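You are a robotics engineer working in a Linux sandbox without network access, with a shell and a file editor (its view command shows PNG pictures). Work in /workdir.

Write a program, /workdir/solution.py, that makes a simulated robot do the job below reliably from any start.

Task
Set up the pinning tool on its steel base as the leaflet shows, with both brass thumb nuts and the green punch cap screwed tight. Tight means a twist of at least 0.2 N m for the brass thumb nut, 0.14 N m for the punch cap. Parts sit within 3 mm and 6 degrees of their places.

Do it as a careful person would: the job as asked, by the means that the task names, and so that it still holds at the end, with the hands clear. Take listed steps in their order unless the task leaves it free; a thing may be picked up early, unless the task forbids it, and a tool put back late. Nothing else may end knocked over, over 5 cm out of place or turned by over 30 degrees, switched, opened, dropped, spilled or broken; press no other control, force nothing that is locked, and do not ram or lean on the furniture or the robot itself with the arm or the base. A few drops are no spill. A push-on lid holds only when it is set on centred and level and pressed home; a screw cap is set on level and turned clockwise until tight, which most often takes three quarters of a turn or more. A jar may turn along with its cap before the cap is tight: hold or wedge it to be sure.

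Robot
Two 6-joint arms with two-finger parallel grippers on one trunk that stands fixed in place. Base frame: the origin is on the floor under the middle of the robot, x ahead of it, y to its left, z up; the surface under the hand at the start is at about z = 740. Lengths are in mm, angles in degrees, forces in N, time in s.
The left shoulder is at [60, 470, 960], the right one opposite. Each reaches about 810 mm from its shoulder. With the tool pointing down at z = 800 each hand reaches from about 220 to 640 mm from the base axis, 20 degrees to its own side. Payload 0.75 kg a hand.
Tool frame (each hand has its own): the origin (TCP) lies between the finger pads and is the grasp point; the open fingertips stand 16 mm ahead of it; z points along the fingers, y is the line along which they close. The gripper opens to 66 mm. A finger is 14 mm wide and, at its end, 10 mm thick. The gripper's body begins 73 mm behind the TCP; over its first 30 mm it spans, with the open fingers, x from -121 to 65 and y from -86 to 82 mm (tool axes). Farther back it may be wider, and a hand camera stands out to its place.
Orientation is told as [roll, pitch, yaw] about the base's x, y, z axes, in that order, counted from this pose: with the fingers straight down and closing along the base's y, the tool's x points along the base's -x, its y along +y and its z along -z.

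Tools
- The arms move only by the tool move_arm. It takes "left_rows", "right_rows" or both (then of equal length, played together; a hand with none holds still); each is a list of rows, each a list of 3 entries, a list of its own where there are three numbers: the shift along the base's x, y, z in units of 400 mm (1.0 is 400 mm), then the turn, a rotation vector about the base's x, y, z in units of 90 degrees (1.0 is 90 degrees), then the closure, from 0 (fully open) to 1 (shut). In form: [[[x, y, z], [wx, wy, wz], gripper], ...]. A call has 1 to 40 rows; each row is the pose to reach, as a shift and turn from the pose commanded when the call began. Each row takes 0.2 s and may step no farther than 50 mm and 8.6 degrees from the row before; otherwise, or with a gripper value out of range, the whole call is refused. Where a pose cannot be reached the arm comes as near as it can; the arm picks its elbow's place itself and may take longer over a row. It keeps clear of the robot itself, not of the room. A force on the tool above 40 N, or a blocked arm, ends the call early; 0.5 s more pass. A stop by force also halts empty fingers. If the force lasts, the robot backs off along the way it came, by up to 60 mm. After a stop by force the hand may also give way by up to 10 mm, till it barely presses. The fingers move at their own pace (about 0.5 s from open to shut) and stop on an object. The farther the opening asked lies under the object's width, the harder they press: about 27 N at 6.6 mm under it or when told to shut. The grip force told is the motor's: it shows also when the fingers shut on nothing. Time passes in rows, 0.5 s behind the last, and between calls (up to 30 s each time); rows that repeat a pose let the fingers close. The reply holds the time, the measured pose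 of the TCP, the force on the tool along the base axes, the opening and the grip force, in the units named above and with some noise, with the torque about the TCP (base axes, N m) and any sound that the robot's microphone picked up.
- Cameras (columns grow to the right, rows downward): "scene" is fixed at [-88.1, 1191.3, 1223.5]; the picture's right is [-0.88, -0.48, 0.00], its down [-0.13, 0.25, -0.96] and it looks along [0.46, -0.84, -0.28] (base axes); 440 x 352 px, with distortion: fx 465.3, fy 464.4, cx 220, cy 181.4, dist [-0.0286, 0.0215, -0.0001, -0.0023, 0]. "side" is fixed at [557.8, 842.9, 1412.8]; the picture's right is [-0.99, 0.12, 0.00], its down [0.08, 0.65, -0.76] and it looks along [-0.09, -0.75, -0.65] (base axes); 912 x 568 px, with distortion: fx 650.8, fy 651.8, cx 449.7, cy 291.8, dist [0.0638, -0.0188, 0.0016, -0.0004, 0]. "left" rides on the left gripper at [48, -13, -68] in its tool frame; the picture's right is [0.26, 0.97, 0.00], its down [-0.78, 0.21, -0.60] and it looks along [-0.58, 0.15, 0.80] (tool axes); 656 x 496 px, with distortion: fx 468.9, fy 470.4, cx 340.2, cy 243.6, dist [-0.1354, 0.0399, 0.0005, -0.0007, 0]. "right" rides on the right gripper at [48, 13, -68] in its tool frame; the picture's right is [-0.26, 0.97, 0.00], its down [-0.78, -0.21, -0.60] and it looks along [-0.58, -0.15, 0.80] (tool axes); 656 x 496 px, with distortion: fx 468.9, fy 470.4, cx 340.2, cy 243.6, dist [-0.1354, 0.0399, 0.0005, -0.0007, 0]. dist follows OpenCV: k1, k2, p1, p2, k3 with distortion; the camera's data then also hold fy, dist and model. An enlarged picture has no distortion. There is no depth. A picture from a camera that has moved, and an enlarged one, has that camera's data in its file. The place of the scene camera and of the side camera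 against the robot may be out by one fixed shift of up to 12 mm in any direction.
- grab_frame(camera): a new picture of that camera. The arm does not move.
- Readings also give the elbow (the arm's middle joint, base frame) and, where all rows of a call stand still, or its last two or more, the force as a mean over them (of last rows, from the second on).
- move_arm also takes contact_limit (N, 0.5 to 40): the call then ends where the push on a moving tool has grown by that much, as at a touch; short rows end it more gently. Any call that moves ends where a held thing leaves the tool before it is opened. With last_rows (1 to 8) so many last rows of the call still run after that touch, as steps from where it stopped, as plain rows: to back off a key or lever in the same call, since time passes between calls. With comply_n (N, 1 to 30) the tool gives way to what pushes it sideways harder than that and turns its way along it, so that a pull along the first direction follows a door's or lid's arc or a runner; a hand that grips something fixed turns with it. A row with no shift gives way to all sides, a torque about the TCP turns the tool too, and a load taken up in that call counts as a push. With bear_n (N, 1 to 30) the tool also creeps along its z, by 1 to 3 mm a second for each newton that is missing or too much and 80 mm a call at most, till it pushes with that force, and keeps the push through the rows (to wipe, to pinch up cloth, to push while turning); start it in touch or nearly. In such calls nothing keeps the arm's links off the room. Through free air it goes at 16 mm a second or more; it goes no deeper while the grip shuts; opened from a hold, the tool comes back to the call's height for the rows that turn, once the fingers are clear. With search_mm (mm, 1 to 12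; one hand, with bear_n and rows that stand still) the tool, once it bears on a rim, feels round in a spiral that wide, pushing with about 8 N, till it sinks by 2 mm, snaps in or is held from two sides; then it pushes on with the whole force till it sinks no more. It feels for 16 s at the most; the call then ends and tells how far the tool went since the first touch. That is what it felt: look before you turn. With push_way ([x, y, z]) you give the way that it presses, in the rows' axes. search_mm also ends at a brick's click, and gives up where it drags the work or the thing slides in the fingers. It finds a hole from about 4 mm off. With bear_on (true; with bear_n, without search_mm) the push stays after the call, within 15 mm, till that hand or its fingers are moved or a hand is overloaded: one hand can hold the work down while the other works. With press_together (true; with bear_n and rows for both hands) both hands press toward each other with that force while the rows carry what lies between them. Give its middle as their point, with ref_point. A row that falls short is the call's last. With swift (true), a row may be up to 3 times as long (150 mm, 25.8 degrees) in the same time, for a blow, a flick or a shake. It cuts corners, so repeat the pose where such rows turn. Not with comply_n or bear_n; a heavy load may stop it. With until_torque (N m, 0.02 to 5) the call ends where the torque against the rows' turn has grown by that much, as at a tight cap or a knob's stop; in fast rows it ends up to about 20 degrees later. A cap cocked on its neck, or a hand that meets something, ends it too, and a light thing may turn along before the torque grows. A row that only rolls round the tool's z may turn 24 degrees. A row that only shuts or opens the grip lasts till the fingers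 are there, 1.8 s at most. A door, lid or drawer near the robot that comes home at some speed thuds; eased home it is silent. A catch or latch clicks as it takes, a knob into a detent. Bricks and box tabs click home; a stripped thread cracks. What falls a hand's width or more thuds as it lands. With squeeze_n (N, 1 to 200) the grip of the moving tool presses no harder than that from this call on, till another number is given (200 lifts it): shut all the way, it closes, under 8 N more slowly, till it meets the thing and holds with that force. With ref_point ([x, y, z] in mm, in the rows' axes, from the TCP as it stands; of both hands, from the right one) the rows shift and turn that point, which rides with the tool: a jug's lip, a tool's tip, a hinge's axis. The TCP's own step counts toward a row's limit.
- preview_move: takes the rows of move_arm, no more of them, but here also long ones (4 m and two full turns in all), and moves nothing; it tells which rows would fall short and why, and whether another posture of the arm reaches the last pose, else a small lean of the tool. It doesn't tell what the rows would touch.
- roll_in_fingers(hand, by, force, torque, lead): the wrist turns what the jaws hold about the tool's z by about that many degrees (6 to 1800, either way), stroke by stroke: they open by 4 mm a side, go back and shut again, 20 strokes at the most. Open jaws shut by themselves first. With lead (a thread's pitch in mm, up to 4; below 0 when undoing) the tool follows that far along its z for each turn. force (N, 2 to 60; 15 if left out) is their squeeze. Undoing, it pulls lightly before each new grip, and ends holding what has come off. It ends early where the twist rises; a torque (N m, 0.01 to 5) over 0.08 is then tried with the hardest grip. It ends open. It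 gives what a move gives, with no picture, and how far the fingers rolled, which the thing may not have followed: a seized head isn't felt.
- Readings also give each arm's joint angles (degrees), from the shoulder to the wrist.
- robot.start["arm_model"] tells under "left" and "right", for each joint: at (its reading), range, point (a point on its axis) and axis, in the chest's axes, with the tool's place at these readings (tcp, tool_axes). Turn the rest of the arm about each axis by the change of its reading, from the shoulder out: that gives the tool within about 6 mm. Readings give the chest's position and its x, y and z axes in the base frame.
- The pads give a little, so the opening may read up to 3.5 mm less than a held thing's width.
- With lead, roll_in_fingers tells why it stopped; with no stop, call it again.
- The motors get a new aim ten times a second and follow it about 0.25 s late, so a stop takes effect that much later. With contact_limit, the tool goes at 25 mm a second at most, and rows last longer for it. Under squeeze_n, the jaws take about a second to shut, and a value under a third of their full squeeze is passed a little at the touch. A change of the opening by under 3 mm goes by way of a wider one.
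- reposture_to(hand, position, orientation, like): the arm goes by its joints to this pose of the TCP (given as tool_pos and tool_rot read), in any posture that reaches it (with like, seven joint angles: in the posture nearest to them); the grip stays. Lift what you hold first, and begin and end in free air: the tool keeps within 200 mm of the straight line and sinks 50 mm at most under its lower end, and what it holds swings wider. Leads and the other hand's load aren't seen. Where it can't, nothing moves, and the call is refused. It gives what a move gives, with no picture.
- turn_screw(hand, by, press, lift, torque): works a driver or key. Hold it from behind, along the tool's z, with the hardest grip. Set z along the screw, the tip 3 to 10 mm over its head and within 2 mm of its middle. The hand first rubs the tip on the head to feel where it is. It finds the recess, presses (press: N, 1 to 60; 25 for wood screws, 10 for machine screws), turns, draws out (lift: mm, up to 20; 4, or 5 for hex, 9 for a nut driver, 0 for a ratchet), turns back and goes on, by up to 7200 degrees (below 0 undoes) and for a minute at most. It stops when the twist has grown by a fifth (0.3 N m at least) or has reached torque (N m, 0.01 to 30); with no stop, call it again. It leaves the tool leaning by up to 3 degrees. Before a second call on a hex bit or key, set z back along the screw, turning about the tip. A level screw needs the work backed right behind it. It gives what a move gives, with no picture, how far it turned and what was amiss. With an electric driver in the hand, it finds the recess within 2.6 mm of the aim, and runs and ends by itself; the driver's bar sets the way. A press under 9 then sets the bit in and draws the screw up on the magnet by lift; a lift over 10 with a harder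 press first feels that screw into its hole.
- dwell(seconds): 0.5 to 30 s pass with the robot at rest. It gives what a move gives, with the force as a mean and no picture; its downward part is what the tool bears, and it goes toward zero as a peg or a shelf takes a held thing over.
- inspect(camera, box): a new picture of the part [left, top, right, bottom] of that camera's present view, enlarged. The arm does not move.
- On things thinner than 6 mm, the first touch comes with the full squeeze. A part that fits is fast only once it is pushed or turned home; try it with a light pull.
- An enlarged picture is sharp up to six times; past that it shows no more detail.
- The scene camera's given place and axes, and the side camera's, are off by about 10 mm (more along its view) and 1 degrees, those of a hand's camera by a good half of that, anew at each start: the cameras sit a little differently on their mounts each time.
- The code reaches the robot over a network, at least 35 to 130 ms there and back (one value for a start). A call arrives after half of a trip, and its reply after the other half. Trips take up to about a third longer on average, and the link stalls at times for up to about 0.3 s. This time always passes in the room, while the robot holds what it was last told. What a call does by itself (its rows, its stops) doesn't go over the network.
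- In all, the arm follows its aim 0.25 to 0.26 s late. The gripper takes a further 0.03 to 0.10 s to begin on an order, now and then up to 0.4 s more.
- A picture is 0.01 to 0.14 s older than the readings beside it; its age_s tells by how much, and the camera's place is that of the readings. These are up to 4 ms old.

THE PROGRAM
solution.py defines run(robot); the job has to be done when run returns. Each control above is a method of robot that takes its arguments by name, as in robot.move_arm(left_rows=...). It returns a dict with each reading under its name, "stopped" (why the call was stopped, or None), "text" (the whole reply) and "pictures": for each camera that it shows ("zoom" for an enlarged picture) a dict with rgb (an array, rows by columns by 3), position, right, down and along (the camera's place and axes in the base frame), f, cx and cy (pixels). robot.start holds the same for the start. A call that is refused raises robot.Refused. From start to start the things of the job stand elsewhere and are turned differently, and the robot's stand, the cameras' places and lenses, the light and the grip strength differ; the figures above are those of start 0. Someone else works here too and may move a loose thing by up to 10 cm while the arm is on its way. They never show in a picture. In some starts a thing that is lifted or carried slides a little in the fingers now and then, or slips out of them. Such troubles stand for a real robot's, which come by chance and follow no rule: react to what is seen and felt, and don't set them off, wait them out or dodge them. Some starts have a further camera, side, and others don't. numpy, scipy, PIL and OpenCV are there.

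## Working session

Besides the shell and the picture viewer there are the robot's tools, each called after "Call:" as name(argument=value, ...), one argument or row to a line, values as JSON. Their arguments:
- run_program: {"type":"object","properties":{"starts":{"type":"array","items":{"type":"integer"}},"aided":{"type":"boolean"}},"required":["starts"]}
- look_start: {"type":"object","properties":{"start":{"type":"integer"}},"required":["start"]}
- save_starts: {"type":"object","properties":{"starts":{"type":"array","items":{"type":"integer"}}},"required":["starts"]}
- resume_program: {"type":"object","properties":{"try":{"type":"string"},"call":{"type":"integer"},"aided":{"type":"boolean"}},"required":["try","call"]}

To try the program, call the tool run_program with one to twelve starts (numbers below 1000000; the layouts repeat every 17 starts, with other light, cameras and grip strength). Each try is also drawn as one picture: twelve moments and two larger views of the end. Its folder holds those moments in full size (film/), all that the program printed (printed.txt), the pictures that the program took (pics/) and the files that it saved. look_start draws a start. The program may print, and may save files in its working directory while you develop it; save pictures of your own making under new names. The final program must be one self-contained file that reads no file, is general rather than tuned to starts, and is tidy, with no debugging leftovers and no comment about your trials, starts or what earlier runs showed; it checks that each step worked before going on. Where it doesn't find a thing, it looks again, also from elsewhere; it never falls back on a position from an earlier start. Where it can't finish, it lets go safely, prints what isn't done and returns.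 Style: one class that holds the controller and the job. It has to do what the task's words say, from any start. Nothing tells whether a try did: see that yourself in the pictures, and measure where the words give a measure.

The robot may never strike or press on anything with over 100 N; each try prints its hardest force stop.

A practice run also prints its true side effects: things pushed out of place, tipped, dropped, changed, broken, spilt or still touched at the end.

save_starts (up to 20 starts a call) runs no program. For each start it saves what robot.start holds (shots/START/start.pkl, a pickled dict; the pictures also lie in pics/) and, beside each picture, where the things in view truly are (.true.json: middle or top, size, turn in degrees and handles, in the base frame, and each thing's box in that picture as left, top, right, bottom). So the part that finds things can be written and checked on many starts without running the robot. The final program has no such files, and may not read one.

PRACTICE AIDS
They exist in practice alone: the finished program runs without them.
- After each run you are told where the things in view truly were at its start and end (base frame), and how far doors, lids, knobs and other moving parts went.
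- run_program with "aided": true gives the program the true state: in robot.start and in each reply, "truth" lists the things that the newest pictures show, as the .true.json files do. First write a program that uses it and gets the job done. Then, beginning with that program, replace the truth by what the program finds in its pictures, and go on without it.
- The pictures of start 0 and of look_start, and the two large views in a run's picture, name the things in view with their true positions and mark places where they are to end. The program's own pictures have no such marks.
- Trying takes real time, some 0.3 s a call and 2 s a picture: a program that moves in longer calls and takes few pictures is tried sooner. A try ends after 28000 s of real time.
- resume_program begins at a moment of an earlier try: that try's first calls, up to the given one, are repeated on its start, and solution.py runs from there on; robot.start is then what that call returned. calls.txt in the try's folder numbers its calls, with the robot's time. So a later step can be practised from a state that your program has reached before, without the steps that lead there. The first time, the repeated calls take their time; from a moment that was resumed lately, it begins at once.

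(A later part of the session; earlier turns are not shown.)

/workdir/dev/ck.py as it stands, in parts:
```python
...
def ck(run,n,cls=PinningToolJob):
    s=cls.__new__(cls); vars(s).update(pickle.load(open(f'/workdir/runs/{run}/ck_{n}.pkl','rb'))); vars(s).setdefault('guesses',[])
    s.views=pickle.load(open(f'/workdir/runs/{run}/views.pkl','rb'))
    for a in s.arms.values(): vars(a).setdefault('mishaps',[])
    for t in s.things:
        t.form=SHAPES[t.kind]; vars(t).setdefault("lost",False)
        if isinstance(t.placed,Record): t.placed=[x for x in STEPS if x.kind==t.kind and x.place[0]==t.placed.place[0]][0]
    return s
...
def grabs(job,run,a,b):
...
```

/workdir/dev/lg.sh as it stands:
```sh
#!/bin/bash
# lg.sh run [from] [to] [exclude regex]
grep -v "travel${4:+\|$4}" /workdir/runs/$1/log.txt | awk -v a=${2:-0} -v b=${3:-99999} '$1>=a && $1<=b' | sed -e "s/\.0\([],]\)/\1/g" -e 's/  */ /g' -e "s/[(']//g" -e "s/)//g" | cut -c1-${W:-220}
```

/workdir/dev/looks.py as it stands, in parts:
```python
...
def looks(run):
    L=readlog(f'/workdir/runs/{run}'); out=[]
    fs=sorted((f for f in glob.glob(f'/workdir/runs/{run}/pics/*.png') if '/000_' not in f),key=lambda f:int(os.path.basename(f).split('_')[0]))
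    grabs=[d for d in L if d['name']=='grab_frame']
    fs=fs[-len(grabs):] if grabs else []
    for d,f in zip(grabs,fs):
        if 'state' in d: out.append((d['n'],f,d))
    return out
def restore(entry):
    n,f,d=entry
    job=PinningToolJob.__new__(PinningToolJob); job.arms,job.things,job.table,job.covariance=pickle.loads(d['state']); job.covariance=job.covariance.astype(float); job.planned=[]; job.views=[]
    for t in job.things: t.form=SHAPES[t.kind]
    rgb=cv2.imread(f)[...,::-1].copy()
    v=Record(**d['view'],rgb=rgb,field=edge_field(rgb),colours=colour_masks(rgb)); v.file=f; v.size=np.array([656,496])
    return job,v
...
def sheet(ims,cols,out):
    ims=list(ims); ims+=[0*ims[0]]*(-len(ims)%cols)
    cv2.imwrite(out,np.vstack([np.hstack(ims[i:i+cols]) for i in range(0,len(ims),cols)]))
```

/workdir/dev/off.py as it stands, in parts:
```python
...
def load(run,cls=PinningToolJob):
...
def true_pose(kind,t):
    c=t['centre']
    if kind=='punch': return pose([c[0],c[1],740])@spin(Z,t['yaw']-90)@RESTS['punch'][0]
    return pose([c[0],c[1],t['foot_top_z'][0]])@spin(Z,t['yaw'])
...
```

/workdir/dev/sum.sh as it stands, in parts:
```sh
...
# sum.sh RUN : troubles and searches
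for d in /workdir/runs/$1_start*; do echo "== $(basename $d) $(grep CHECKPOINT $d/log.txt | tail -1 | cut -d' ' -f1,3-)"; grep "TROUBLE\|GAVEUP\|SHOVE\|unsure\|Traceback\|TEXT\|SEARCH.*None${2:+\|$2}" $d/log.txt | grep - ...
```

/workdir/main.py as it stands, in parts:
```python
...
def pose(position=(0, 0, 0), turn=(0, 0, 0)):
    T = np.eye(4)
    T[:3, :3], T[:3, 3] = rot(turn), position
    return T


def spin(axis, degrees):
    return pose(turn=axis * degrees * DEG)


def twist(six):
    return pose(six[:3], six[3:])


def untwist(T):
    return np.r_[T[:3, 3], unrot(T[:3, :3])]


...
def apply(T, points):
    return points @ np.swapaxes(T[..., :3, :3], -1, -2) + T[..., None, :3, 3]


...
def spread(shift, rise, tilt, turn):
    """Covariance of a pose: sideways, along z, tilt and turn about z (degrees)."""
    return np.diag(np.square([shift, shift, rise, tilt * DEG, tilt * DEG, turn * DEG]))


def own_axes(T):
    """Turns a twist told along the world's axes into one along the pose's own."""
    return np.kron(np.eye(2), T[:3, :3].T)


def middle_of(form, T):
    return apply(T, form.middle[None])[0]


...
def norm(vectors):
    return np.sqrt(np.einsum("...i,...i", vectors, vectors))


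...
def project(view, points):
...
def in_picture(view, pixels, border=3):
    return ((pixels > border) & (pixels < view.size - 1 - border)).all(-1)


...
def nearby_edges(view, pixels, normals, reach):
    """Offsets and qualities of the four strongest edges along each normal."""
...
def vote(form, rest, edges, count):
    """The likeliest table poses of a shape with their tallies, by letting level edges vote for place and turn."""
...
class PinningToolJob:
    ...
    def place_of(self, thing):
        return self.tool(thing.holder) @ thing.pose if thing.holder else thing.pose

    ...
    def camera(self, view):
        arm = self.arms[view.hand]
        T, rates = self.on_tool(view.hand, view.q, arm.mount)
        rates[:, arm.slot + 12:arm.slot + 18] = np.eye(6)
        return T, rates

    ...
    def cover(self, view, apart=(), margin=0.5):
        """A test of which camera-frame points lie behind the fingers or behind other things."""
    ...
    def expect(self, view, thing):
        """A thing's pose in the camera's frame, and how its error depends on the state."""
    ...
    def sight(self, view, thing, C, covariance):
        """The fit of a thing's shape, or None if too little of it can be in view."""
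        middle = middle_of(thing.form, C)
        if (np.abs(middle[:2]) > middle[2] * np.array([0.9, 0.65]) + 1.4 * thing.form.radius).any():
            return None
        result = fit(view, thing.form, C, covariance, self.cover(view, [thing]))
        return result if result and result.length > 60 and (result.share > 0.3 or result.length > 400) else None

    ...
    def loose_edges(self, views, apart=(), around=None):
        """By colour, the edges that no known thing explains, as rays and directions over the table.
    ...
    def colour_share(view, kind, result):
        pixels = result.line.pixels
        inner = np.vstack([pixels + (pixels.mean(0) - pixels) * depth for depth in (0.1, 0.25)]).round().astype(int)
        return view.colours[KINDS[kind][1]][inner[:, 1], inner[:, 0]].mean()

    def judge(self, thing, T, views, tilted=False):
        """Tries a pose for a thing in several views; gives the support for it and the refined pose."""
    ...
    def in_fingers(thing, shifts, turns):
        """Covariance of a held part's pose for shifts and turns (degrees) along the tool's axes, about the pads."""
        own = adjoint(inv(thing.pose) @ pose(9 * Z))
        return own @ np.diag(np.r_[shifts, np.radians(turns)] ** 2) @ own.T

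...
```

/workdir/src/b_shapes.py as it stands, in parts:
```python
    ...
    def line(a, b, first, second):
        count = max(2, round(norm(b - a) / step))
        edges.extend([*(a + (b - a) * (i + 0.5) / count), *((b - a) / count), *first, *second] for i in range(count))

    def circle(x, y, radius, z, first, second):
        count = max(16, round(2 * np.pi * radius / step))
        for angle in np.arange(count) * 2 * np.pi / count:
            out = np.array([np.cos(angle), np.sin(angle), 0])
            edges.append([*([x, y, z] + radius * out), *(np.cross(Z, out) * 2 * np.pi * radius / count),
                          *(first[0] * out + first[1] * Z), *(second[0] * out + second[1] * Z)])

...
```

View /tmp/m.png

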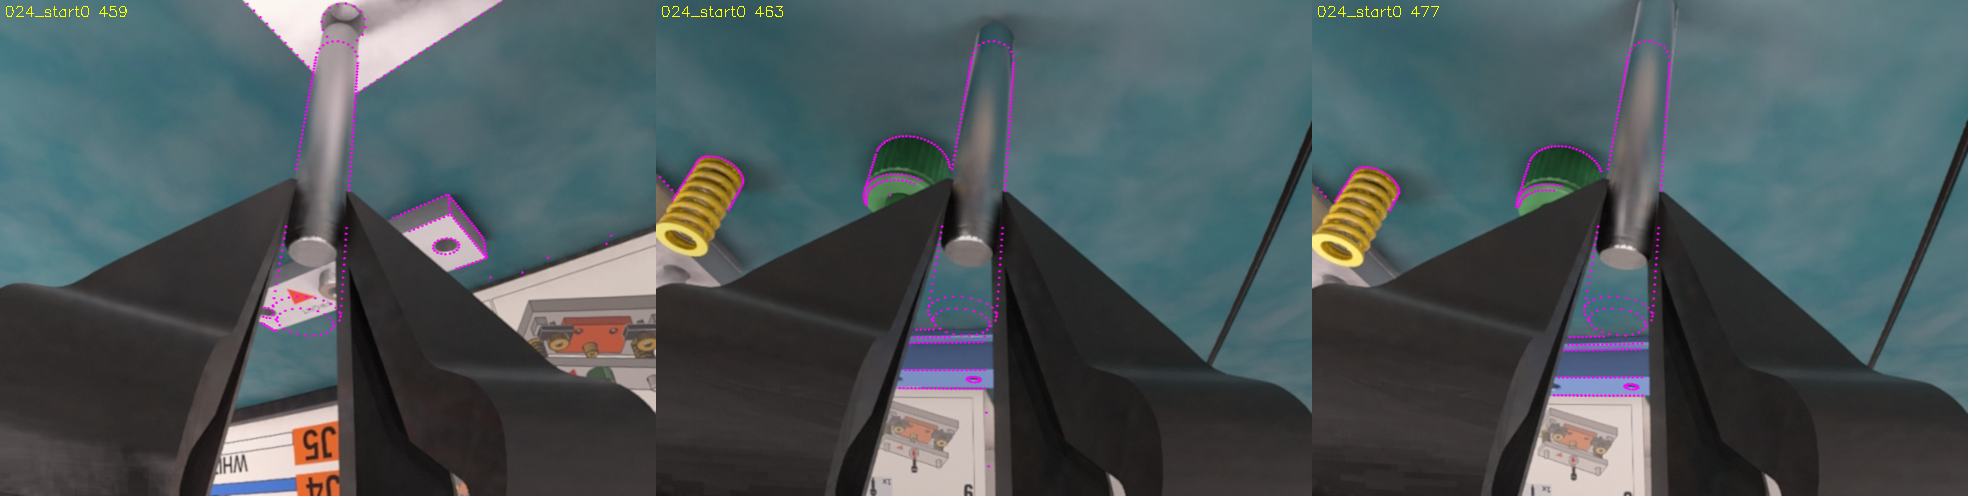

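```bash
cd /workdir; dev/lg.sh 024_start0 430 490 "steer\|align" | cut -c1-230; cat dev/looks.py dev/off.py
```

```text
430 look {pillar 1: 0.83}
432 gripped pillar 1 10.90 12
435 look {pillar 1: 0.86}
438 lower 0 4.56 [0.44 0.72] [-2.3, 0.7, 1.3]
439 lower 0 2.11 [-0.21 0.34] [-3.8, 0.2, 5.8]
440 lower 0 2.12 [-0.07 0.09] [-0.5, 1.5, 5]
443 plan pillar 1 left 1.03 False [-17.65 12.75 131.04 -2.44 19.52 15.69]
445 look {rack: 0.86, pillar 1: 0.76, spring 2: 0.88, cap: 0.67}
450 look {rack: 0.87, pillar 1: 0.78, cap: 0.7}
456 gripped pillar 1 11.10 12
459 look {pillar 1: 0.32, bar: 0.78}
459 TROUBLE the pillar 1 is not seen in the fingers
459 TRUTH [base, [476, 100, 768], -90, 0, [740, 796], nest, [473, 100, 766], -90, 0, [760, 772], bush, [490, 100, 772], -54, 0, [760, 784], clamp, [454, 45, 776], 90, 0, [772, 781], pillar, [498, 31, 811], 26, 1, [768, 8
459 CHECKPOINT recover t 989.80 cpu 298.03 MB 303
463 look {pillar 1: 0.4, spring 2: 0.87, cap: 0.79}
465 TRUTH [base, [476, 100, 768], -90, 0, [740, 796], nest, [473, 100, 766], -90, 0, [760, 772], bush, [490, 100, 772], -54, 0, [760, 784], clamp, [454, 45, 776], 90, 0, [772, 781], pillar, [407, 359, 783], 56, 3, [740, 
465 CHECKPOINT recover t 1002.90 cpu 298.98 MB 303
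469 look {pillar 1: 0.44, spring 2: 0.87, cap: 0.8}
473 TRUTH [base, [476, 100, 768], -90, 0, [740, 796], nest, [473, 100, 766], -90, 0, [760, 772], bush, [490, 100, 772], -54, 0, [760, 784], clamp, [454, 45, 776], 90, 0, [772, 781], pillar, [407, 363, 783], 55, 8, [740, 
473 CHECKPOINT recover t 1011.80 cpu 299.81 MB 303
477 look {rack: 0.68, pillar 1: 0.45, cap: 0.84}
479 GAVEUP the pillar 1 is not seen in the fingers
480 lower 0 14.18 [ 5.64 -2.26] [0.8, -0.4, 13.2]
483 CHECKPOINT end t 1027.70 cpu 300.81 MB 303
# load all "look" pictures of a run with the state after the look
from off import *
import os
def looks(run):
    L=readlog(f'/workdir/runs/{run}'); out=[]
    fs=sorted((f for f in glob.glob(f'/workdir/runs/{run}/pics/*.png') if '/000_' not in f),key=lambda f:int(os.path.basename(f).split('_')[0]))
    grabs=[d for d in L if d['name']=='grab_frame']
    fs=fs[-len(grabs):] if grabs else []
    for d,f in zip(grabs,fs):
        if 'state' in d: out.append((d['n'],f,d))
    return out
def restore(entry):
    n,f,d=entry
    job=PinningToolJob.__new__(PinningToolJob); job.arms,job.things,job.table,job.covariance=pickle.loads(d['state']); job.covariance=job.covariance.astype(float); job.planned=[]; job.views=[]
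    for t in job.things: t.form=SHAPES[t.kind]
    rgb=cv2.imread(f)[...,::-1].copy()
    v=Record(**d['view'],rgb=rgb,field=edge_field(rgb),colours=colour_masks(rgb)); v.file=f; v.size=np.array([656,496])
    return job,v
def crop(job,v,thing,size=200,scale=2,C=None,form=None):
    C=job.expect(v,thing)[0] if C is None else C; form=form or thing.form
    im=draw(job,v,[(form,C,job.cover(v,[thing]),(255,0,255))],scale,.7)
    c=project(v,apply(C,form.middle[None]))[0]*scale; h=size*scale//2
    im=cv2.copyMakeBorder(im,h,h,h,h,cv2.BORDER_CONSTANT); x,y=np.clip(c,0,[656*scale,496*scale]).astype(int)
    return im[y:y+2*h,x:x+2*h]
def sheet(ims,cols,out):
    ims=list(ims); ims+=[0*ims[0]]*(-len(ims)%cols)
    cv2.imwrite(out,np.vstack([np.hstack(ims[i:i+cols]) for i in range(0,len(ims),cols)]))
import sys,glob,pickle,json,time; sys.path[:0]=['/workdir','/workdir/dev']
from main import *
import main
from vis0 import grid
np.set_printoptions(precision=2,suppress=True,linewidth=200)
NAME={'tool base':'base','nest block':'nest','anvil bush':'bush','strap clamp':'clamp','brass thumb nut':'nut','guide pillar':'pillar','die spring':'spring','top bar':'bar','punch':'punch','punch cap':'cap','leaflet':'leaflet'}
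def readlog(run):
    L=[]; f=open(run+'/log.pkl','rb')
    while True:
        try: L+=pickle.load(f)
        except EOFError: return L
def load(run,cls=PinningToolJob):
    L=readlog(run); fs=sorted(f for f in glob.glob(run+'/pics/*.png') if '/000_' not in f)
    job=cls(Record(start={**L[0],'pictures':L[0]['pics']})); V=[]; k=0; truth={}
    for d in L:
        for t in d.get('truth',[]):
            if t['name'] in NAME: truth[(NAME[t['name']],tuple(t['centre']))]=t
        if d is L[0]: continue
        for h in HANDS:
            if h+'_width' in d: job.arms[h].width=d[h+'_width']
        for c,p in d['pics'].items():
            rgb=cv2.imread(fs[k])[...,::-1].copy(); v=job.make_view(c,dict(p,rgb=rgb)); v.rgb=rgb; v.file=fs[k]; V.append(v); k+=1
    return job,V,[(k[0],t) for k,t in truth.items()]
def true_pose(kind,t):
    c=t['centre']
    if kind=='punch': return pose([c[0],c[1],740])@spin(Z,t['yaw']-90)@RESTS['punch'][0]
    return pose([c[0],c[1],t['foot_top_z'][0]])@spin(Z,t['yaw'])
def draw(job,v,items=None,scale=1,gamma=.8):
    im=cv2.resize((255*(v.rgb[...,::-1]/255.)**gamma).astype(np.uint8),None,fx=scale,fy=scale,interpolation=cv2.INTER_CUBIC if scale>1 else cv2.INTER_AREA); cam=job.camera(v)[0]
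    if items is None: items=[(t.form,(inv(job.arms[v.hand].mount) if t.holder else inv(cam))@t.pose,job.cover(v,[t]),(255,0,255)) for t in job.known() if t.holder in(None,v.hand)]
    for form,C,cov,col in items:
        for u in trace(v,form,C,cov).pixels: cv2.circle(im,tuple(np.round(((u+.5)*scale-.5)*8).astype(int).tolist()),5,col,-1,cv2.LINE_AA,3)
    return im
```

```bash
cd /workdir; grep " doubt " runs/02[0-4]_start*/log.txt | sed -e 's/runs\///; s/\/log.txt//; s/  */ /g' | awk '{print}' | cut -c1-130 | head -90
```

```text
020_start1:98 doubt bush 0.73 0.82 [ 0.4 0.22 0.17 -0.06 0.08 -0.03]
020_start2:77 doubt cap 0.58 0.66 [ 3.19 -0.25 -2.64 -0.3 0.3 -0.06]
020_start2:581 doubt punch 0.65 0.75 [ 0.94 0.57 -3.02 0.21 0.8 -0.03]
020_start3:533 doubt spring 2 0.82 0.90 [ 0.24 -0.05 0.42 -0.12 -0.76 0.27]
020_start3:575 doubt bar 0.47 0.83 [ 5.75 1.37 1.1 -0.03 -0.49 0.06]
020_start3:581 doubt bar 0.49 0.73 [-6.04 -1.6 -0.5 0.42 -0.08 0.08]
020_start3:675 doubt cap 0.62 0.69 [-0.06 -0.24 0.12 -0.89 0.18 -0.13]
020_start3:713 doubt cap 0.34 0.71 [-1.11 -0.95 -1.05 0.27 0.36 -0.04]
020_start4:131 doubt clamp 1 0.78 0.89 [ 0.7 -0.13 0.27 0.41 -1.35 -0.28]
020_start4:476 doubt spring 2 0.80 0.88 [ 0.47 -0.13 0.36 -0.07 -1.03 -0.1 ]
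020_start4:505 doubt spring 1 0.50 0.82 [ 0.8 0.11 0.5 -0.09 -0.12 0.07]
020_start4:505 doubt spring 1 0.82 0.92 [ 0.33 0.03 1.86 -0.06 -0.41 0.06]
020_start4:507 doubt spring 1 0.38 0.81 [-0.72 0.06 -1.06 0.09 -0.03 0.45]
020_start4:573 doubt punch 0.54 0.68 [ 0.27 -0.13 -0.35 0.02 2.94 -0.32]
020_start4:613 doubt cap 0.35 0.68 [ 0.59 1.27 -1.63 -0.93 -1.01 -0.09]
020_start5:84 doubt clamp 2 0.75 0.93 [ 0.66 0.11 -1.96 -0.82 0.56 -0.13]
020_start5:110 doubt clamp 1 0.79 0.87 [-0.04 -0.52 -0.8 -1.94 0.5 0.02]
020_start6:81 doubt clamp 2 0.85 0.94 [-0.2 -0.34 -1.97 1.42 -0.49 0.23]
020_start6:112 doubt clamp 1 0.76 0.86 [ 0.17 -0.02 0.25 0.1 -0.87 0. ]
020_start6:122 doubt clamp 1 0.72 0.82 [-0.1 -0.02 -0.14 -0.26 1.01 0.09]
020_start6:398 doubt pillar 2 0.61 0.69 [-0.48 -2.31 -2.93 -4.55 1.13 -0.13]
020_start6:478 doubt bar 0.70 0.78 [-0.44 -0.12 0.24 -0.24 0.99 0.49]
020_start6:520 doubt cap 0.52 0.72 [ 1.02 -0.37 -2.81 0.07 0.35 -0.05]
020_start6:523 doubt cap 0.65 0.72 [-0.02 0.03 0.82 -0.46 0.05 0.14]
020_start7:552 doubt pillar 2 0.67 0.75 [ 0.06 -2.74 -1.59 -1.4 0.15 0.52]
021_start10:94 doubt clamp 2 0.86 0.96 [ 0.11 0.46 0.33 2.61 -0.99 -0.08]
021_start10:562 doubt punch 0.71 0.86 [ 0. -0.06 -0.36 1.35 0.12 -0.18]
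021_start10:586 doubt cap 0.57 0.77 [ 0.8 -0.14 -3.03 0.27 0.19 -0.2 ]
021_start10:630 doubt cap 0.29 0.72 [-0.49 1.11 -0.26 -0.3 -0.4 -0.06]
021_start12:165 doubt clamp 2 0.76 0.85 [ 0.74 -0.13 0.95 0.75 -1.71 -0.1 ]
021_start12:372 doubt nut 1 0.55 0.84 [-0.07 -0.07 -1.55 -0.17 -0.77 -0.02]
021_start12:465 doubt pillar 2 0.67 0.75 [-0.06 3.14 -0.91 1.86 0.3 0.38]
021_start12:589 doubt bar 0.34 0.63 [ 1.44 0.49 -3.25 0.91 0.91 0.28]
021_start12:621 doubt punch None 0.54 [-10.92 10.33 -0.44 -1.65 -4.76 0.13]
021_start12:625 doubt punch 0.09 0.69 [ 11.09 -10.52 -2.5 1.27 0.62 2.67]
021_start12:628 doubt punch 0.67 0.75 [ 1.88 -3.47 0.25 -4.58 -2.19 -10.64]
021_start12:637 doubt punch 0.51 0.73 [ 2.64 -3.23 -4.83 0.5 -0.82 2.9 ]
021_start12:639 doubt punch 0.41 0.73 [ 0.54 0.29 0.65 -0.79 0.7 -4.17]
021_start12:646 doubt punch 0.42 0.72 [-0.61 1.81 0.3 -0.03 0.17 -0.69]
021_start12:648 doubt punch 0.62 0.72 [ 0.45 -0.04 -0.34 -0.36 -0.84 0.93]
021_start12:655 doubt punch 0.51 0.78 [-5.72 0.43 0.77 0.44 -0.39 3.01]
021_start12:657 doubt punch 0.53 0.69 [-1.4 -0.31 0.32 0.08 1.38 -3.95]
021_start12:664 doubt punch 0.17 0.68 [ 2.64 -0.85 -0.39 0.08 -0.13 0.91]
021_start12:666 doubt punch 0.52 0.65 [ 0.12 -0.4 -0.09 -0.38 0.51 -3.74]
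021_start13:87 doubt clamp 2 0.81 0.90 [ 0.09 0.08 -0.15 -0.12 0.93 0.03]
021_start13:113 doubt clamp 1 0.89 0.97 [-0.26 -0.09 -1.11 -0.35 -0.44 -0.11]
021_start13:446 doubt pillar 2 0.63 0.71 [-0.29 -2. -1.03 -0.89 0.25 0. ]
021_start13:485 doubt pillar 1 0.58 0.80 [-0.94 -1.88 0.3 -1.42 0.7 -0.05]
021_start13:595 doubt punch 0.62 0.73 [ 1.44 -0.22 -2.75 0.39 1.56 -0.05]
021_start13:611 doubt punch 0.66 0.73 [ 0.78 0.61 -2.9 -0.32 1.62 0.06]
021_start13:618 doubt punch 0.61 0.68 [ 0.65 0.18 -1.95 0.38 0.71 -0.05]
021_start13:635 doubt punch 0.71 0.79 [-0.15 0.2 -2. 0.58 1.96 0. ]
021_start13:637 doubt cap 0.50 0.67 [ 1.67 -0.26 -3.21 -0.27 0.5 -0.21]
021_start13:662 doubt cap 0.23 0.68 [-0.61 0.95 0.13 -0.47 -0.05 -0.05]
021_start14:51 doubt nest 0.53 0.69 [-0.31 0.07 -0.3 -0.02 0.42 0.17]
021_start14:98 doubt nest 0.19 0.93 [ 1.18 -0.25 -6.64 -0.2 -2.15 0.18]
021_start14:149 doubt clamp 2 0.87 0.95 [-0.75 -0.33 -1.06 -1.06 0.22 0.2 ]
021_start14:174 doubt clamp 1 0.78 0.85 [-0.25 -0.17 -0.43 0.77 0.51 0.11]
021_start14:174 doubt clamp 1 0.85 0.93 [-0.18 -0.04 -0.81 2.29 0.83 0.14]
021_start15:86 doubt clamp 1 0.84 0.94 [-0.78 1.28 -1.59 0.11 -0.05 -0.17]
021_start15:88 doubt clamp 1 0.82 0.92 [-0.25 0.16 0.9 -0.33 0.46 -0.04]
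021_start15:563 doubt punch 0.72 0.80 [ 0.75 -0.23 -1.77 -0.13 1.49 -1.66]
021_start15:578 doubt cap 0.50 0.77 [ 0.82 -0.93 -3.45 0.25 0.46 -0.04]
021_start15:581 doubt cap 0.57 0.68 [-0.33 0.26 1.71 -0.26 -0.17 -0.22]
021_start15:608 doubt cap 0.38 0.72 [-0.05 1.21 -0.57 -0.58 0.17 -0.03]
021_start16:90 doubt clamp 1 0.82 0.91 [ 0.08 0.32 -0.98 -0.18 0.44 -0.03]
021_start16:114 doubt clamp 2 0.78 0.91 [-1.14 0.49 -1.84 1.83 0.52 -0.19]
021_start16:116 doubt clamp 2 0.75 0.89 [ 0.4 -0.21 1.01 -1.71 0.02 0.13]
021_start16:383 doubt pillar 1 0.69 0.78 [ 0.41 2.68 0.35 1.82 -0.24 0.16]
021_start16:426 doubt spring 2 0.80 0.87 [ 0.14 -0.09 0.27 -0.56 -0.37 -0.58]
021_start16:506 doubt punch 0.65 0.73 [-2.36 0.26 0.22 -0.94 1.54 0.14]
021_start16:530 doubt cap 0.62 0.73 [ 1.34 -0.85 -2.62 -0.23 0.3 -0.26]
021_start16:538 doubt cap 0.14 0.62 [ 1.22 0.62 -10.45 1.36 -3.34 -0.38]
021_start16:541 doubt cap 0.41 0.64 [ 0.08 -0.68 -0.95 -1.98 -0.1 -0.51]
021_start16:555 doubt cap 0.61 0.69 [ 0.14 0.84 -0.42 0.12 0.01 -0.03]
021_start8:38 doubt nest 0.32 0.94 [-2.41 0.76 1.87 -0.1 -0.25 -0.14]
021_start8:80 doubt clamp 1 0.81 0.89 [-0.41 -0.08 -1.43 0.52 0.62 -0.21]
021_start8:110 doubt clamp 2 0.83 0.91 [ 0.03 -0.1 0.3 -2.41 0.45 0.29]
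022_start0:323 doubt nest 0.08 0.75 [-1.22 -0.31 0.75 -1.69 5. 1.1 ]
022_start0:337 doubt nest 0.08 0.78 [-0.75 -0.25 0.3 -1.42 4.38 0.55]
022_start11:199 doubt clamp 2 0.64 0.77 [-0.54 0.67 -0.4 1.85 -1.63 -0.58]
022_start11:675 doubt cap 0.54 0.69 [ 1.4 0.04 -2.87 -0.43 0.4 -0.01]
022_start2:77 doubt cap 0.60 0.67 [ 3.47 -0.56 -3.18 -0.55 0.58 -0.23]
022_start2:202 doubt clamp 1 0.81 0.93 [-0.8 0.16 -0.8 0.05 0.61 -0.16]
022_start2:251 doubt clamp 2 0.87 0.95 [ 0.43 0.24 -1.12 1.52 0.4 0.05]
022_start2:276 doubt clamp 2 0.83 0.92 [0.04 0.3 0.57 1.03 0.55 0.02]
022_start2:434 doubt pillar 2 0.59 0.78 [ 4.45 -1.73 2.95 0.22 -2.33 -0.08]
022_start4:226 doubt clamp 1 0.78 0.88 [-1.15 0.43 0.82 0.07 1.62 -0.28]
022_start4:390 doubt pillar 1 0.68 0.78 [ 1.08 3.52 0.2 2.44 -0.74 0.19]
022_start4:453 doubt pillar 1 0.65 0.77 [ 1.84 -0.27 0.8 0.03 -0.11 0.01]
```

```bash
cd /workdir/dev; cat > a1.py <<'E'
from looks import *
run='024_start0'; E={e[0]:e for e in looks(run)}
for n in (459,463,469,477):
    job,v=restore(E[n]); t=job.arms[v.hand].held
    C,rates=job.expect(v,t); cov=rates@job.covariance@rates.T
    own=own_axes(job.place_of(t))
    for name,d,sh in [('5',job.in_fingers(t,[5,.1,5],[3,16,3]),0),('g10',job.in_fingers(t,[1.5,.1,1.5],[1,4,1])+own@spread(0,10,0,0)@own.T,0)]+[(f's{s}',job.in_fingers(t,[2.5,.1,2.5],[1,6,1]),s) for s in (6,12,18,24)]:
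        C2=C@twist(own@np.r_[0,0,-sh,0,0,0])
        t0=time.time(); r=job.sight(v,t,C2,cov+d)
        print(n,name,round(r.score,2),untwist(inv(C)@r.pose)*[1,1,1,57,57,57],round(time.time()-t0,2))
E
PYTHONPATH=. python3 a1.py
```

```text
Traceback (most recent call last):
  File "/workdir/dev/a1.py", line 1, in <module>
    from looks import *
  File "/workdir/dev/looks.py", line 2, in <module>
    from off import *
  File "/workdir/dev/off.py", line 2, in <module>
    from main import *
  File "/workdir/main.py", line 12, in <module>
    import cv2
ModuleNotFoundError: No module named 'cv2'
```

```bash
cd /workdir; dev/lg.sh 024_start7 0 80 "steer\|align" | cut -c1-330 | head -50; ls runs/024_start7/pics | head -50; ls shots 2>/dev/null | head -30
```

```text
18 mount 0.96
35 mount 0.95
35 find nest [ 518.89 -249.83] 0.81 0.98 6
35 find rack [626.73 260.4 ] 0.79 0.95 5
35 find spring [544.34 289.62] 0.93 1.00 6
35 find spring [551.96 217.55] 0.92 1.00 6
35 find bush [423.64 181.13] 0.83 0.88 6
35 find clamp [399.4 -72.91] 0.83 0.93 6
35 find clamp [ 423.81 -201.76] 0.81 0.95 6
35 find cap [614.16 26.67] 0.79 1.00 4
35 find nut [496.79 218.76] 0.77 0.85 6
35 find nut [637.64 -37.55] 0.74 0.98 4
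69 survey [punch] [array[-0.8 , 0.35, -0.14, 1.8 , -1.91, -1.5 ], array[ 0.04, 0.47, -0.47, -0.54, -0.74, 1.61]]
69 TRUTH [base, [511, 83, 768], -92, 0, [740, 796], nest, [518, -252, 746], -45, 0, [740, 752], bush, [420, 181, 752], 127, 0, [740, 764], clamp, [396, -73, 744], -39, 0, [740, 749], pillar, [626, 318, 788], -90, 0, [746
69 CHECKPOINT survey t 149.50 cpu 56.80 MB 415
74 guesses []
76 guesses []
79 guesses []
000_left.json
000_left.png
000_right.json
000_right.png
000_scene.json
000_scene.png
000_side.json
000_side.png
005_left.json
005_left.png
007_left.json
007_left.png
010_left.json
010_left.png
013_left.json
013_left.png
015_left.json
015_left.png
018_left.json
018_left.png
020_left.json
020_left.png
022_left.json
022_left.png
026_right.json
026_right.png
029_right.json
029_right.png
031_right.json
031_right.png
034_right.json
034_right.png
036_right.json
036_right.png
039_right.json
039_right.png
041_right.json
041_right.png
043_right.json
043_right.png
047_left.json
047_left.png
049_left.json
049_left.png
052_left.json
052_left.png
054_left.json
054_left.png
057_left.json
057_left.png
0
1
10
11
12
13
14
15
16
2
3
4
5
6
7
8
9
```

```bash
cd /workdir/dev; cat > a2.py <<'E'
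from ck import *
run='024_start7'; job=ck(run,69); V=grabs(job,run,0,300)
P=np.array([[768,359,745.]])
ims=[]
for v in V:
    cam=job.camera(v)[0]; s=apply(inv(cam),P); px=project(v,s)[0]
    if s[0,2]>20 and in_picture(v,px):
        cov=job.cover(v,[],2.0)(s)[0]
        print(v.n,v.hand,px,s[0,2],cov)
        im=cv2.copyMakeBorder(v.rgb[...,::-1],60,60,60,60,cv2.BORDER_CONSTANT); x,y=px.astype(int)
        c=cv2.resize(im[y:y+120,x:x+120],None,fx=2.5,fy=2.5,interpolation=cv2.INTER_CUBIC); cv2.putText(c,str(v.n),(4,16),0,.5,(0,255,255),1); ims.append(c)
from looks import sheet
sheet(ims[:12],4,'/tmp/m.png')
E
python3 a2.py; grep "^69 TRUTH" ../runs/024_start7/log.txt | sed -e "s/\.0\([],]\)/\1/g" | cut -c1-1200
```

```text
4 left [649.23 374.21] 468.2285452233335 True
6 left [443.09 341.59] 424.6360500325608 False
8 left [243.7 309.9] 430.6830889765607 False
14 left [564.71 373.54] 447.2185772636319 True
38 left [107.85 488.4 ] 450.22829948306486 False
40 left [199.83 263.84] 391.32860908568614 False
65 right [425.19 473.47] 628.9248979932834 False
79 right [ 15.9  487.88] 445.9686397298683 True
98 left [568.56 391.75] 445.0765583986873 True
107 right [422.1  471.96] 629.2618783297446 False
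163 left [555.55 400.27] 426.8081814479814 True
167 left [469.91 429.15] 420.95847149333406 False
179 left [457.55 426.95] 328.944756362633 True
235 right [423.4  470.08] 630.9076239678172 False
246 left [564.13 386.82] 447.0223340725871 True
260 left [242.38 328.7 ] 434.1134666766941 False
262 left [201.62 261.36] 394.4577799515675 False
264 left [349.29 161.5 ] 222.15939992933392 False
266 left [457.48 331.62] 426.2856960047096 False
270 left [110.25 487.77] 450.87225984650024 False
69 TRUTH [('base', [511, 83, 768], -92, 0, [740, 796]), ('nest', [518, -252, 746], -45, 0, [740, 752]), ('bush', [420, 181, 752], 127, 0, [740, 764]), ('clamp', [396, -73, 744], -39, 0, [740, 749]), ('pillar', [626, 318, 788], -90, 0, [746, 831]), ('spring', [540, 289, 760], -101, 0, [740, 780]), ('clamp', [421, -201, 744], -77, 0, [740, 749]), ('pillar', [626, 202, 788], -90, 0, [746, 831]), ('spring', [548, 217, 760], -143, 0, [740, 780]), ('bar', [551, -148, 752], 174, 0, [740, 764]), ('punch', [768, 359, 746], -121, 82, [735, 756]), ('nut', [635, -37, 747], 57, 0, [740, 755]), ('nut', [493, 218, 747], 177, 0, [740, 755]), ('cap', [610, 27, 757], 71, 0, [740, 775])]
```

View /workdir/runs/024_start7/pics/000_side.png

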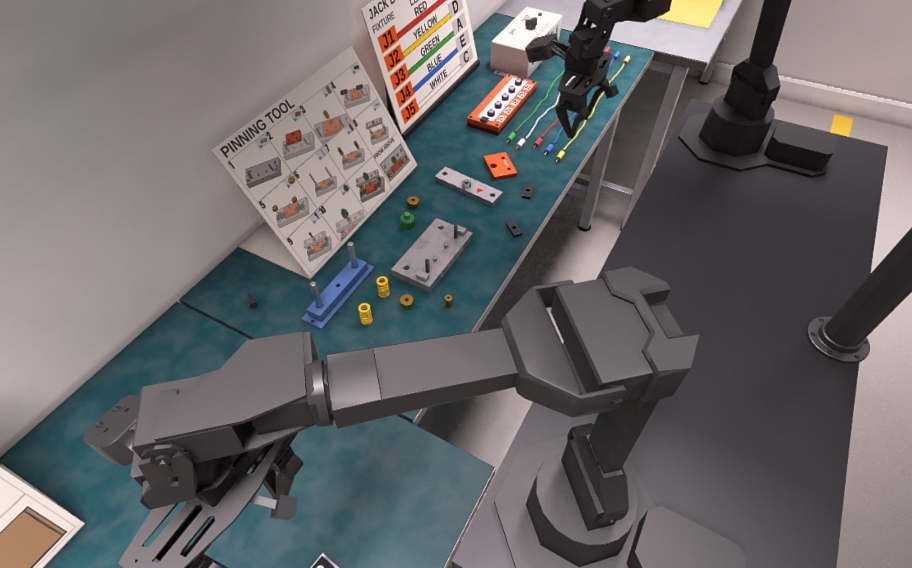

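View /tmp/m.png

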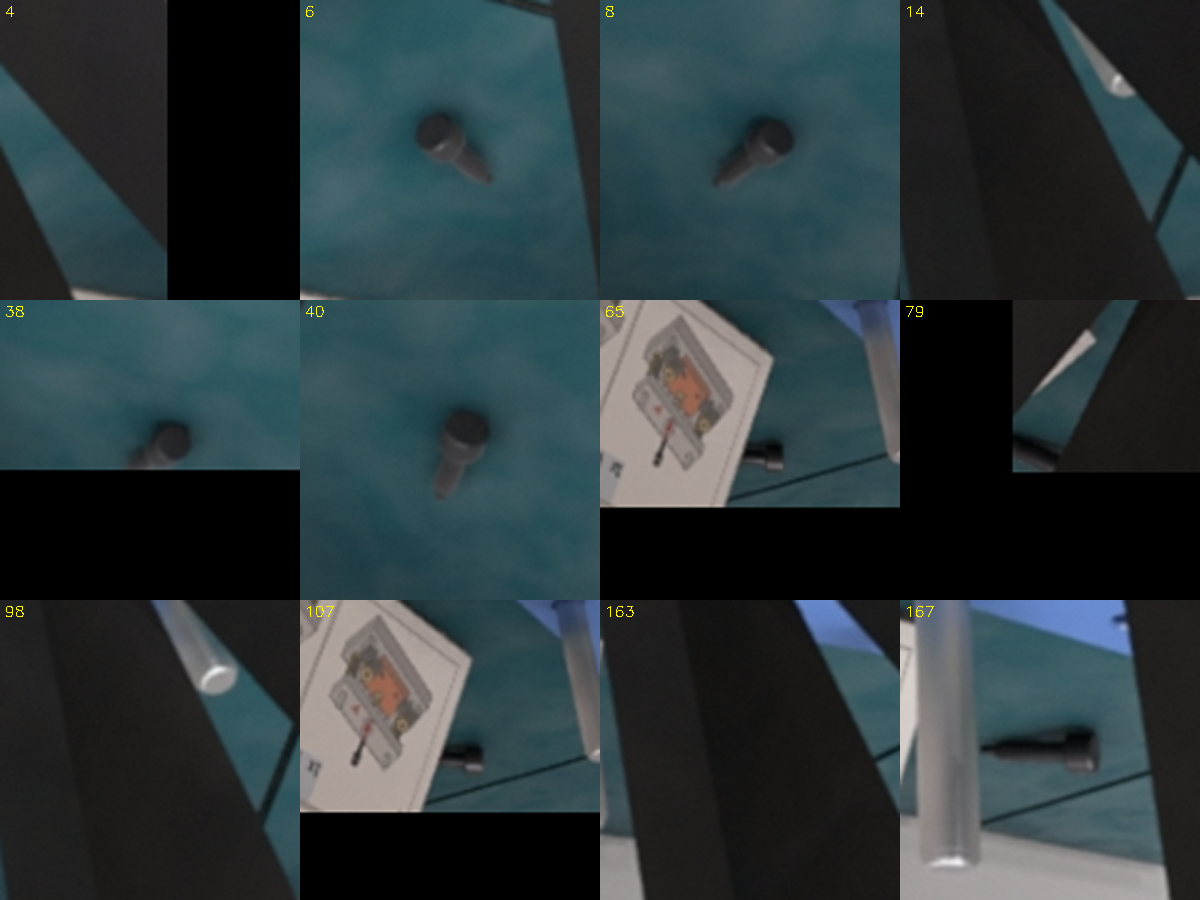

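```bash
cd /workdir/dev; cat > a3.py <<'E'
from ck import *
run='024_start7'; job=ck(run,69); V=grabs(job,run,0,69)
t=job.of('punch')[0]
T=true_pose('punch',dict(centre=[768,359,746],yaw=-121))
for yaw in (0,180):
    f=job.judge(t,T@spin(Z,0) if not yaw else pose([768,359,740])@spin(Z,-121-90+180)@RESTS['punch'][0],V); print(yaw,f.score,f.colour,f.views,middle_of(t.form,f.pose))
for v in V:
    C=inv(job.camera(v)[0])@T; r=job.sight(v,t,C,spread(3,3,3,3))
    if r: print(v.n,round(r.score,2),r.share,r.length,job.colour_share(v,'punch',r))
for name,voters in (('all',V),('left',[v for v in V if v.hand=='left'])):
    e=job.loose_edges(voters)['grey']; print(name,len(e.foot),(norm(e.foot-[768,359])<40).sum())
    for tally,U in vote(t.form,RESTS['punch'][0],e,14): print('  ',round(tally,2),middle_of(t.form,U).round())
E
python3 a3.py; python3 - <<'E'
import json,glob
for s in range(17):
    for f in glob.glob(f'/workdir/shots/{s}/pics/*.true.json'):
        d=json.load(open(f)); d=d if isinstance(d,list) else d.get('things',d)
        p=[t for t in d if t['name']=='punch']
        if p: print(s,p[0]['centre']); break
E
```

```text
0 0.5186099006459703 0.8528084264628326 5 [771.68 357.99 745.8 ]
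180 0.19338671201706015 0.5140581842799914 2 [768.   359.   745.82]
6 0.58 1.0 132.04332667598484 0.8551401869158879
8 0.51 1.0 137.49761791354928 0.6548672566371682
38 0.57 0.6804123711340206 81.74948742944736 0.4318181818181818
40 0.66 1.0 139.298729398219 0.8221153846153846
65 0.37 0.924812030075188 99.91215055456601 0.6504065040650406
all 5999 90
   3.68 [375. 425.   6.]
   3.54 [225. 430.   6.]
   3.49 [365. 428.   6.]
   3.45 [ 410. -387.    6.]
   3.4 [ 512. -397.    6.]
   3.39 [355. 160.   6.]
   3.39 [497. 428.   6.]
   3.38 [ 587. -477.    6.]
   3.38 [352.  13.   6.]
   3.37 [355. 378.   6.]
   3.36 [355. 170.   6.]
   3.36 [352.   3.   6.]
   3.34 [315. 430.   6.]
   3.34 [355. 138.   6.]
left 5998 192
   4.23 [222. 430.   6.]
   4.07 [312. 430.   6.]
   4.05 [497. 428.   6.]
   4.03 [375. 425.   6.]
   4.02 [290. 430.   6.]
   3.97 [302. 430.   6.]
   3.95 [365. 430.   6.]
   3.94 [772. 358.   6.]
   3.93 [355. 160.   6.]
   3.93 [355. 170.   6.]
   3.89 [355. 408.   6.]
   3.89 [280. 430.   6.]
   3.88 [357. 138.   6.]
   3.88 [225. 430.   6.]
0 [608.0, 67.0, 746.0]
1 [466.0, 296.0, 746.0]
2 [329.0, 88.0, 746.0]
3 [319.0, 357.0, 746.0]
4 [397.0, 175.0, 746.0]
5 [376.0, 212.0, 746.0]
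6 [314.0, 412.0, 746.0]
7 [768.0, 359.0, 746.0]
8 [337.0, 337.0, 746.0]
9 [533.0, 428.0, 746.0]
10 [454.0, 273.0, 746.0]
11 [277.0, 161.0, 746.0]
12 [424.0, 392.0, 746.0]
13 [374.0, 259.0, 746.0]
14 [378.0, 183.0, 746.0]
15 [555.0, 68.0, 746.0]
16 [557.0, 179.0, 746.0]
```

```bash
cd /workdir; dev/lg.sh 024_start7 225 290 "steer\|align\|guesses \[\]" | cut -c1-260 | head -30; cd dev; cat z2.py; cat u6.py | head -40
```

```text
225 guesses [411.0, -385.0, 746.0, 0.2, 0.44, 3, 411.0, -387.0, 744.0, 0.1, 0.42, 3]
229 guesses [515.0, -387.0, 741.0, 0.2, 0.48, 6]
246 guesses [423.0, 178.0, 771.0, 1.0, 0.48, 2, 423.0, 177.0, 763.0, 1.0, 0.46, 2, 422.0, 178.0, 760.0, 1.0, 0.45, 2]
248 guesses [254.0, 199.0, 760.0, 1.0, 0.46, 1]
250 guesses [254.0, 199.0, 760.0, 1.0, 0.46, 1]
260 guesses [772.0, 355.0, 744.0, 0.1, 0.51, 1, 771.0, 356.0, 744.0, 0.1, 0.51, 1]
262 guesses [772.0, 358.0, 744.0, 0.1, 0.58, 2, 774.0, 358.0, 742.0, 0.1, 0.58, 2]
264 confirm punch [772.37 358.08 744.02] 1 []
266 guesses [775.0, 356.0, 743.0, 0.1, 0.55, 3, 774.0, 358.0, 744.0, 0.1, 0.52, 3]
270 guesses [345.0, 670.0, 743.0, 0.2, 0.46, 2]
272 guesses [344.0, 669.0, 743.0, 0.2, 0.45, 2, 344.0, 670.0, 744.0, 0.1, 0.44, 2]
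272 SEARCH punch None
272 TRUTH [punch, [768, 359, 746], -121, 82, [735, 756]]
272 CHECKPOINT search t 902.90 cpu 411.48 MB 415
272 plan nest right 7.12 True [28.13 45.15 79.58 -9.05 54.06 77.38]
275 look {nest: 0.85}
277 look {nest: 0.86}
279 gripped nest 57.10 58
280 CHAOS nest 0.21
281 stopped fake drop
281 TROUBLE the right arm was stopped: fake drop
281 TRUTH [base, [511, 83, 768], -92, 0, [740, 796], nest, [481, -267, 746], -45, 0, [740, 752], bush, [420, 181, 752], 127, 0, [740, 764], clamp, [396, -73, 744], -39, 0, [740, 749], pillar, [626, 318, 788], -90, 0, [74
281 CHECKPOINT recover t 931.30 cpu 418.78 MB 415
288 guesses [485.0, -268.0, 743.0, 1.0, 0.72, 2, 485.0, -268.0, 744.0, 1.0, 0.72, 2, 485.0, -268.0, 744.0, 1.0, 0.71, 2, 485.0, -268.0, 744.0, 1.0, 0.67, 2]
from ck import *
import ast
for run,n,b in (("021_start11",65,73),("021_start8",397,412),("021_start14",504,514),("021_start14",78,86),("020_start1",105,115),("021_start13",601,608)):
    job=ck(run,n,Loud); t=[a.held for a in job.arms.values() if a.held][0]
    L=[l for l in open(f'/workdir/runs/{run}/log.txt') if l.startswith(f'{n} TRUTH')][0]
    tr=[x for x in ast.literal_eval(L.split('TRUTH ')[1]) if x[0]==t.kind]
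    here,there=job.place_of(t)[:2,3],t.taken.stage[:2,3]; w=np.r_[here+(there-here)*60/max(norm(there-here),120),740]
    job.arms[t.holder].held=None; t.pose=t.holder=None
    V=grabs(job,run,n,b)[:3]
    for v in V: job.absorb(v)
    print(run,n,t.name,w.round(),[(x[1],x[3]) for x in tr],[job.camera(v)[0][:3,3].round() for v in V])
    t0=time.time(); G=job.fallen_candidates(t,V,V,(w,125)); t1=time.time()
    S=job.stations(w,115); S2=job.stations(np.array(tr[-1][1]),t.form.radius)
    print('  ',round(t1-t0,1),round(time.time()-t1,1),[(s.hand,int(s.yaw),round(s.cost)) for s in S],[(s.hand,int(s.yaw),round(s.cost)) for s in S2])
    for f in sorted(G,key=lambda f:-f.score)[:5]: print('     ',middle_of(t.form,f.pose).round(),f.pose[:3,2],round(f.score,2),round(f.colour,2),f.views)
from off import *
class J(PinningToolJob):
    def debug(s,f,missing,free):
        d=[norm(apply(true_pose(k,t),f.thing.form.middle[None])-apply(f.pose,f.thing.form.middle[None]))[0] for k,t in s.truth if k==f.thing.kind] if f.thing.kind!="rack" else [0]
        ok=d and min(d)<10
        if ok or (f.score>.42 and free): print('   ',f.thing.kind,'TRUE' if ok else 'false',np.round(f.pose[:2,3]),f'{f.score:.2f} c{f.colour:.2f} v{f.views}','' if free else 'taken',end=';')
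for run in sys.argv[1:]:
    job,V,truth=load(run,J); job.truth=truth; t0=time.time(); print(run)
    for h in HANDS:
        vs=[v for v in V if v.hand==h]; job.calibrate_mount([vs[i] for i in(0,3,5,7)])
        print(h,job.find_landmark(vs[::-1]),[t.name for t in job.known()],np.degrees(job.arms[h].offset),round(time.time()-t0,1))
    print('leaflet',job.find_leaflet(V))
    job.find_things(V,LANDMARKS); print(round(time.time()-t0,1))
    for v in V: job.absorb(v)
    job.find_things(V,('spring','cap','nut','bush','clamp','punch')); print(round(time.time()-t0,1))
    for v in V: job.absorb(v)
    print('missing',[t.name for t in job.things if t.pose is None],[np.degrees(a.offset) for a in job.arms.values()],job.table)
    for t in job.known():
        if t.kind=='leaflet': print('leaflet',apply(t.pose,t.form.middle[None]),[x['centre'] for k,x in truth if k=='leaflet'],end=' '); continue
        d=[apply(t.pose,t.form.middle[None])[0]-x['centre'] for k,x in truth if k==t.kind]
        print(t.name,np.round(min(d,key=norm)[:2],1) if d else None,end=' ')
    print(round(time.time()-t0,1))
```

```bash
cd /workdir/dev; cat > a4.py <<'E'
from ck import *
from looks import *
ims=[]
run='024_start7'; job=ck(run,272); V=grabs(job,run,262,264); t=job.of('punch')[0]
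T=true_pose('punch',dict(centre=[770,358,746],yaw=-121))
def show(job,v,t,C,tag):
    r=job.sight(v,t,C,spread(2,2,3,3)); 
    if not r: return
    c=project(v,apply(r.pose,t.form.middle[None]))[0]; sz=int(np.ptp(r.line.pixels,axis=0).max()*.6+8); sc=200/sz
    im=cv2.copyMakeBorder((255*(v.rgb[...,::-1]/255.)**.6).astype(np.uint8),200,200,200,200,cv2.BORDER_CONSTANT); x,y=(c+200).astype(int)
    im=cv2.resize(im[y-sz:y+sz,x-sz:x+sz],(400,400),interpolation=cv2.INTER_CUBIC)
    off,q=nearby_edges(v,r.line.pixels,r.line.normals,2); sup=(q*np.exp(-.5*(off/.9)**2)).max(1)
    for u,s in zip(r.line.pixels,sup): cv2.circle(im,tuple(((u+200-[x-sz,y-sz]+.5)*sc).astype(int).tolist()),1,(0,255,0) if s>.5 else (0,0,255),-1)
    cv2.putText(im,f'{tag} {r.score:.2f}',(4,16),0,.5,(0,255,255),1); ims.append(im)
show(job,V[-1],t,inv(job.camera(V[-1])[0])@T,'264')
for run in ('021_start10','021_start13','021_start15','021_start16','020_start4'):
    E=looks(run); k=0
    for e in E:
        L=pickle.loads(e[2]['state'])[1]; p=[x for x in L if x.kind=='punch'][0]
        if p.score>0.4 and e[0]>480 and not p.placed and k<3:
            job,v=restore(e); t=job.of('punch')[0]
            if (k<2)==(not t.holder): show(job,v,t,job.expect(v,t)[0],f'{run[-7:]} {e[0]}'); k+=1
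sheet(ims[:15],5,'/tmp/m.png')
E
python3 a4.py
```

```text
Traceback (most recent call last):
  File "/workdir/dev/a4.py", line 20, in <module>
    if p.score>0.4 and e[0]>480 and not p.placed and k<3:
       ^^^^^^^^^^^
TypeError: '>' not supported between instances of 'NoneType' and 'float'
```

```bash
cd /workdir/dev; sed -i 's/if p.score>0.4/if (p.score or 0)>0.4/' a4.py; python3 a4.py && echo ok
```

```text
Traceback (most recent call last):
  File "/workdir/dev/a4.py", line 20, in <module>
    if (p.score or 0)>0.4 and e[0]>480 and not p.placed and k<3:
        ^^^^^^^
AttributeError: 'types.SimpleNamespace' object has no attribute 'score'
```

```bash
cd /workdir/dev; sed -i 's/if (p.score or 0)>0.4/if (getattr(p,"score",0) or 0)>0.4/' a4.py; python3 a4.py && echo ok
```

```text
ok
```

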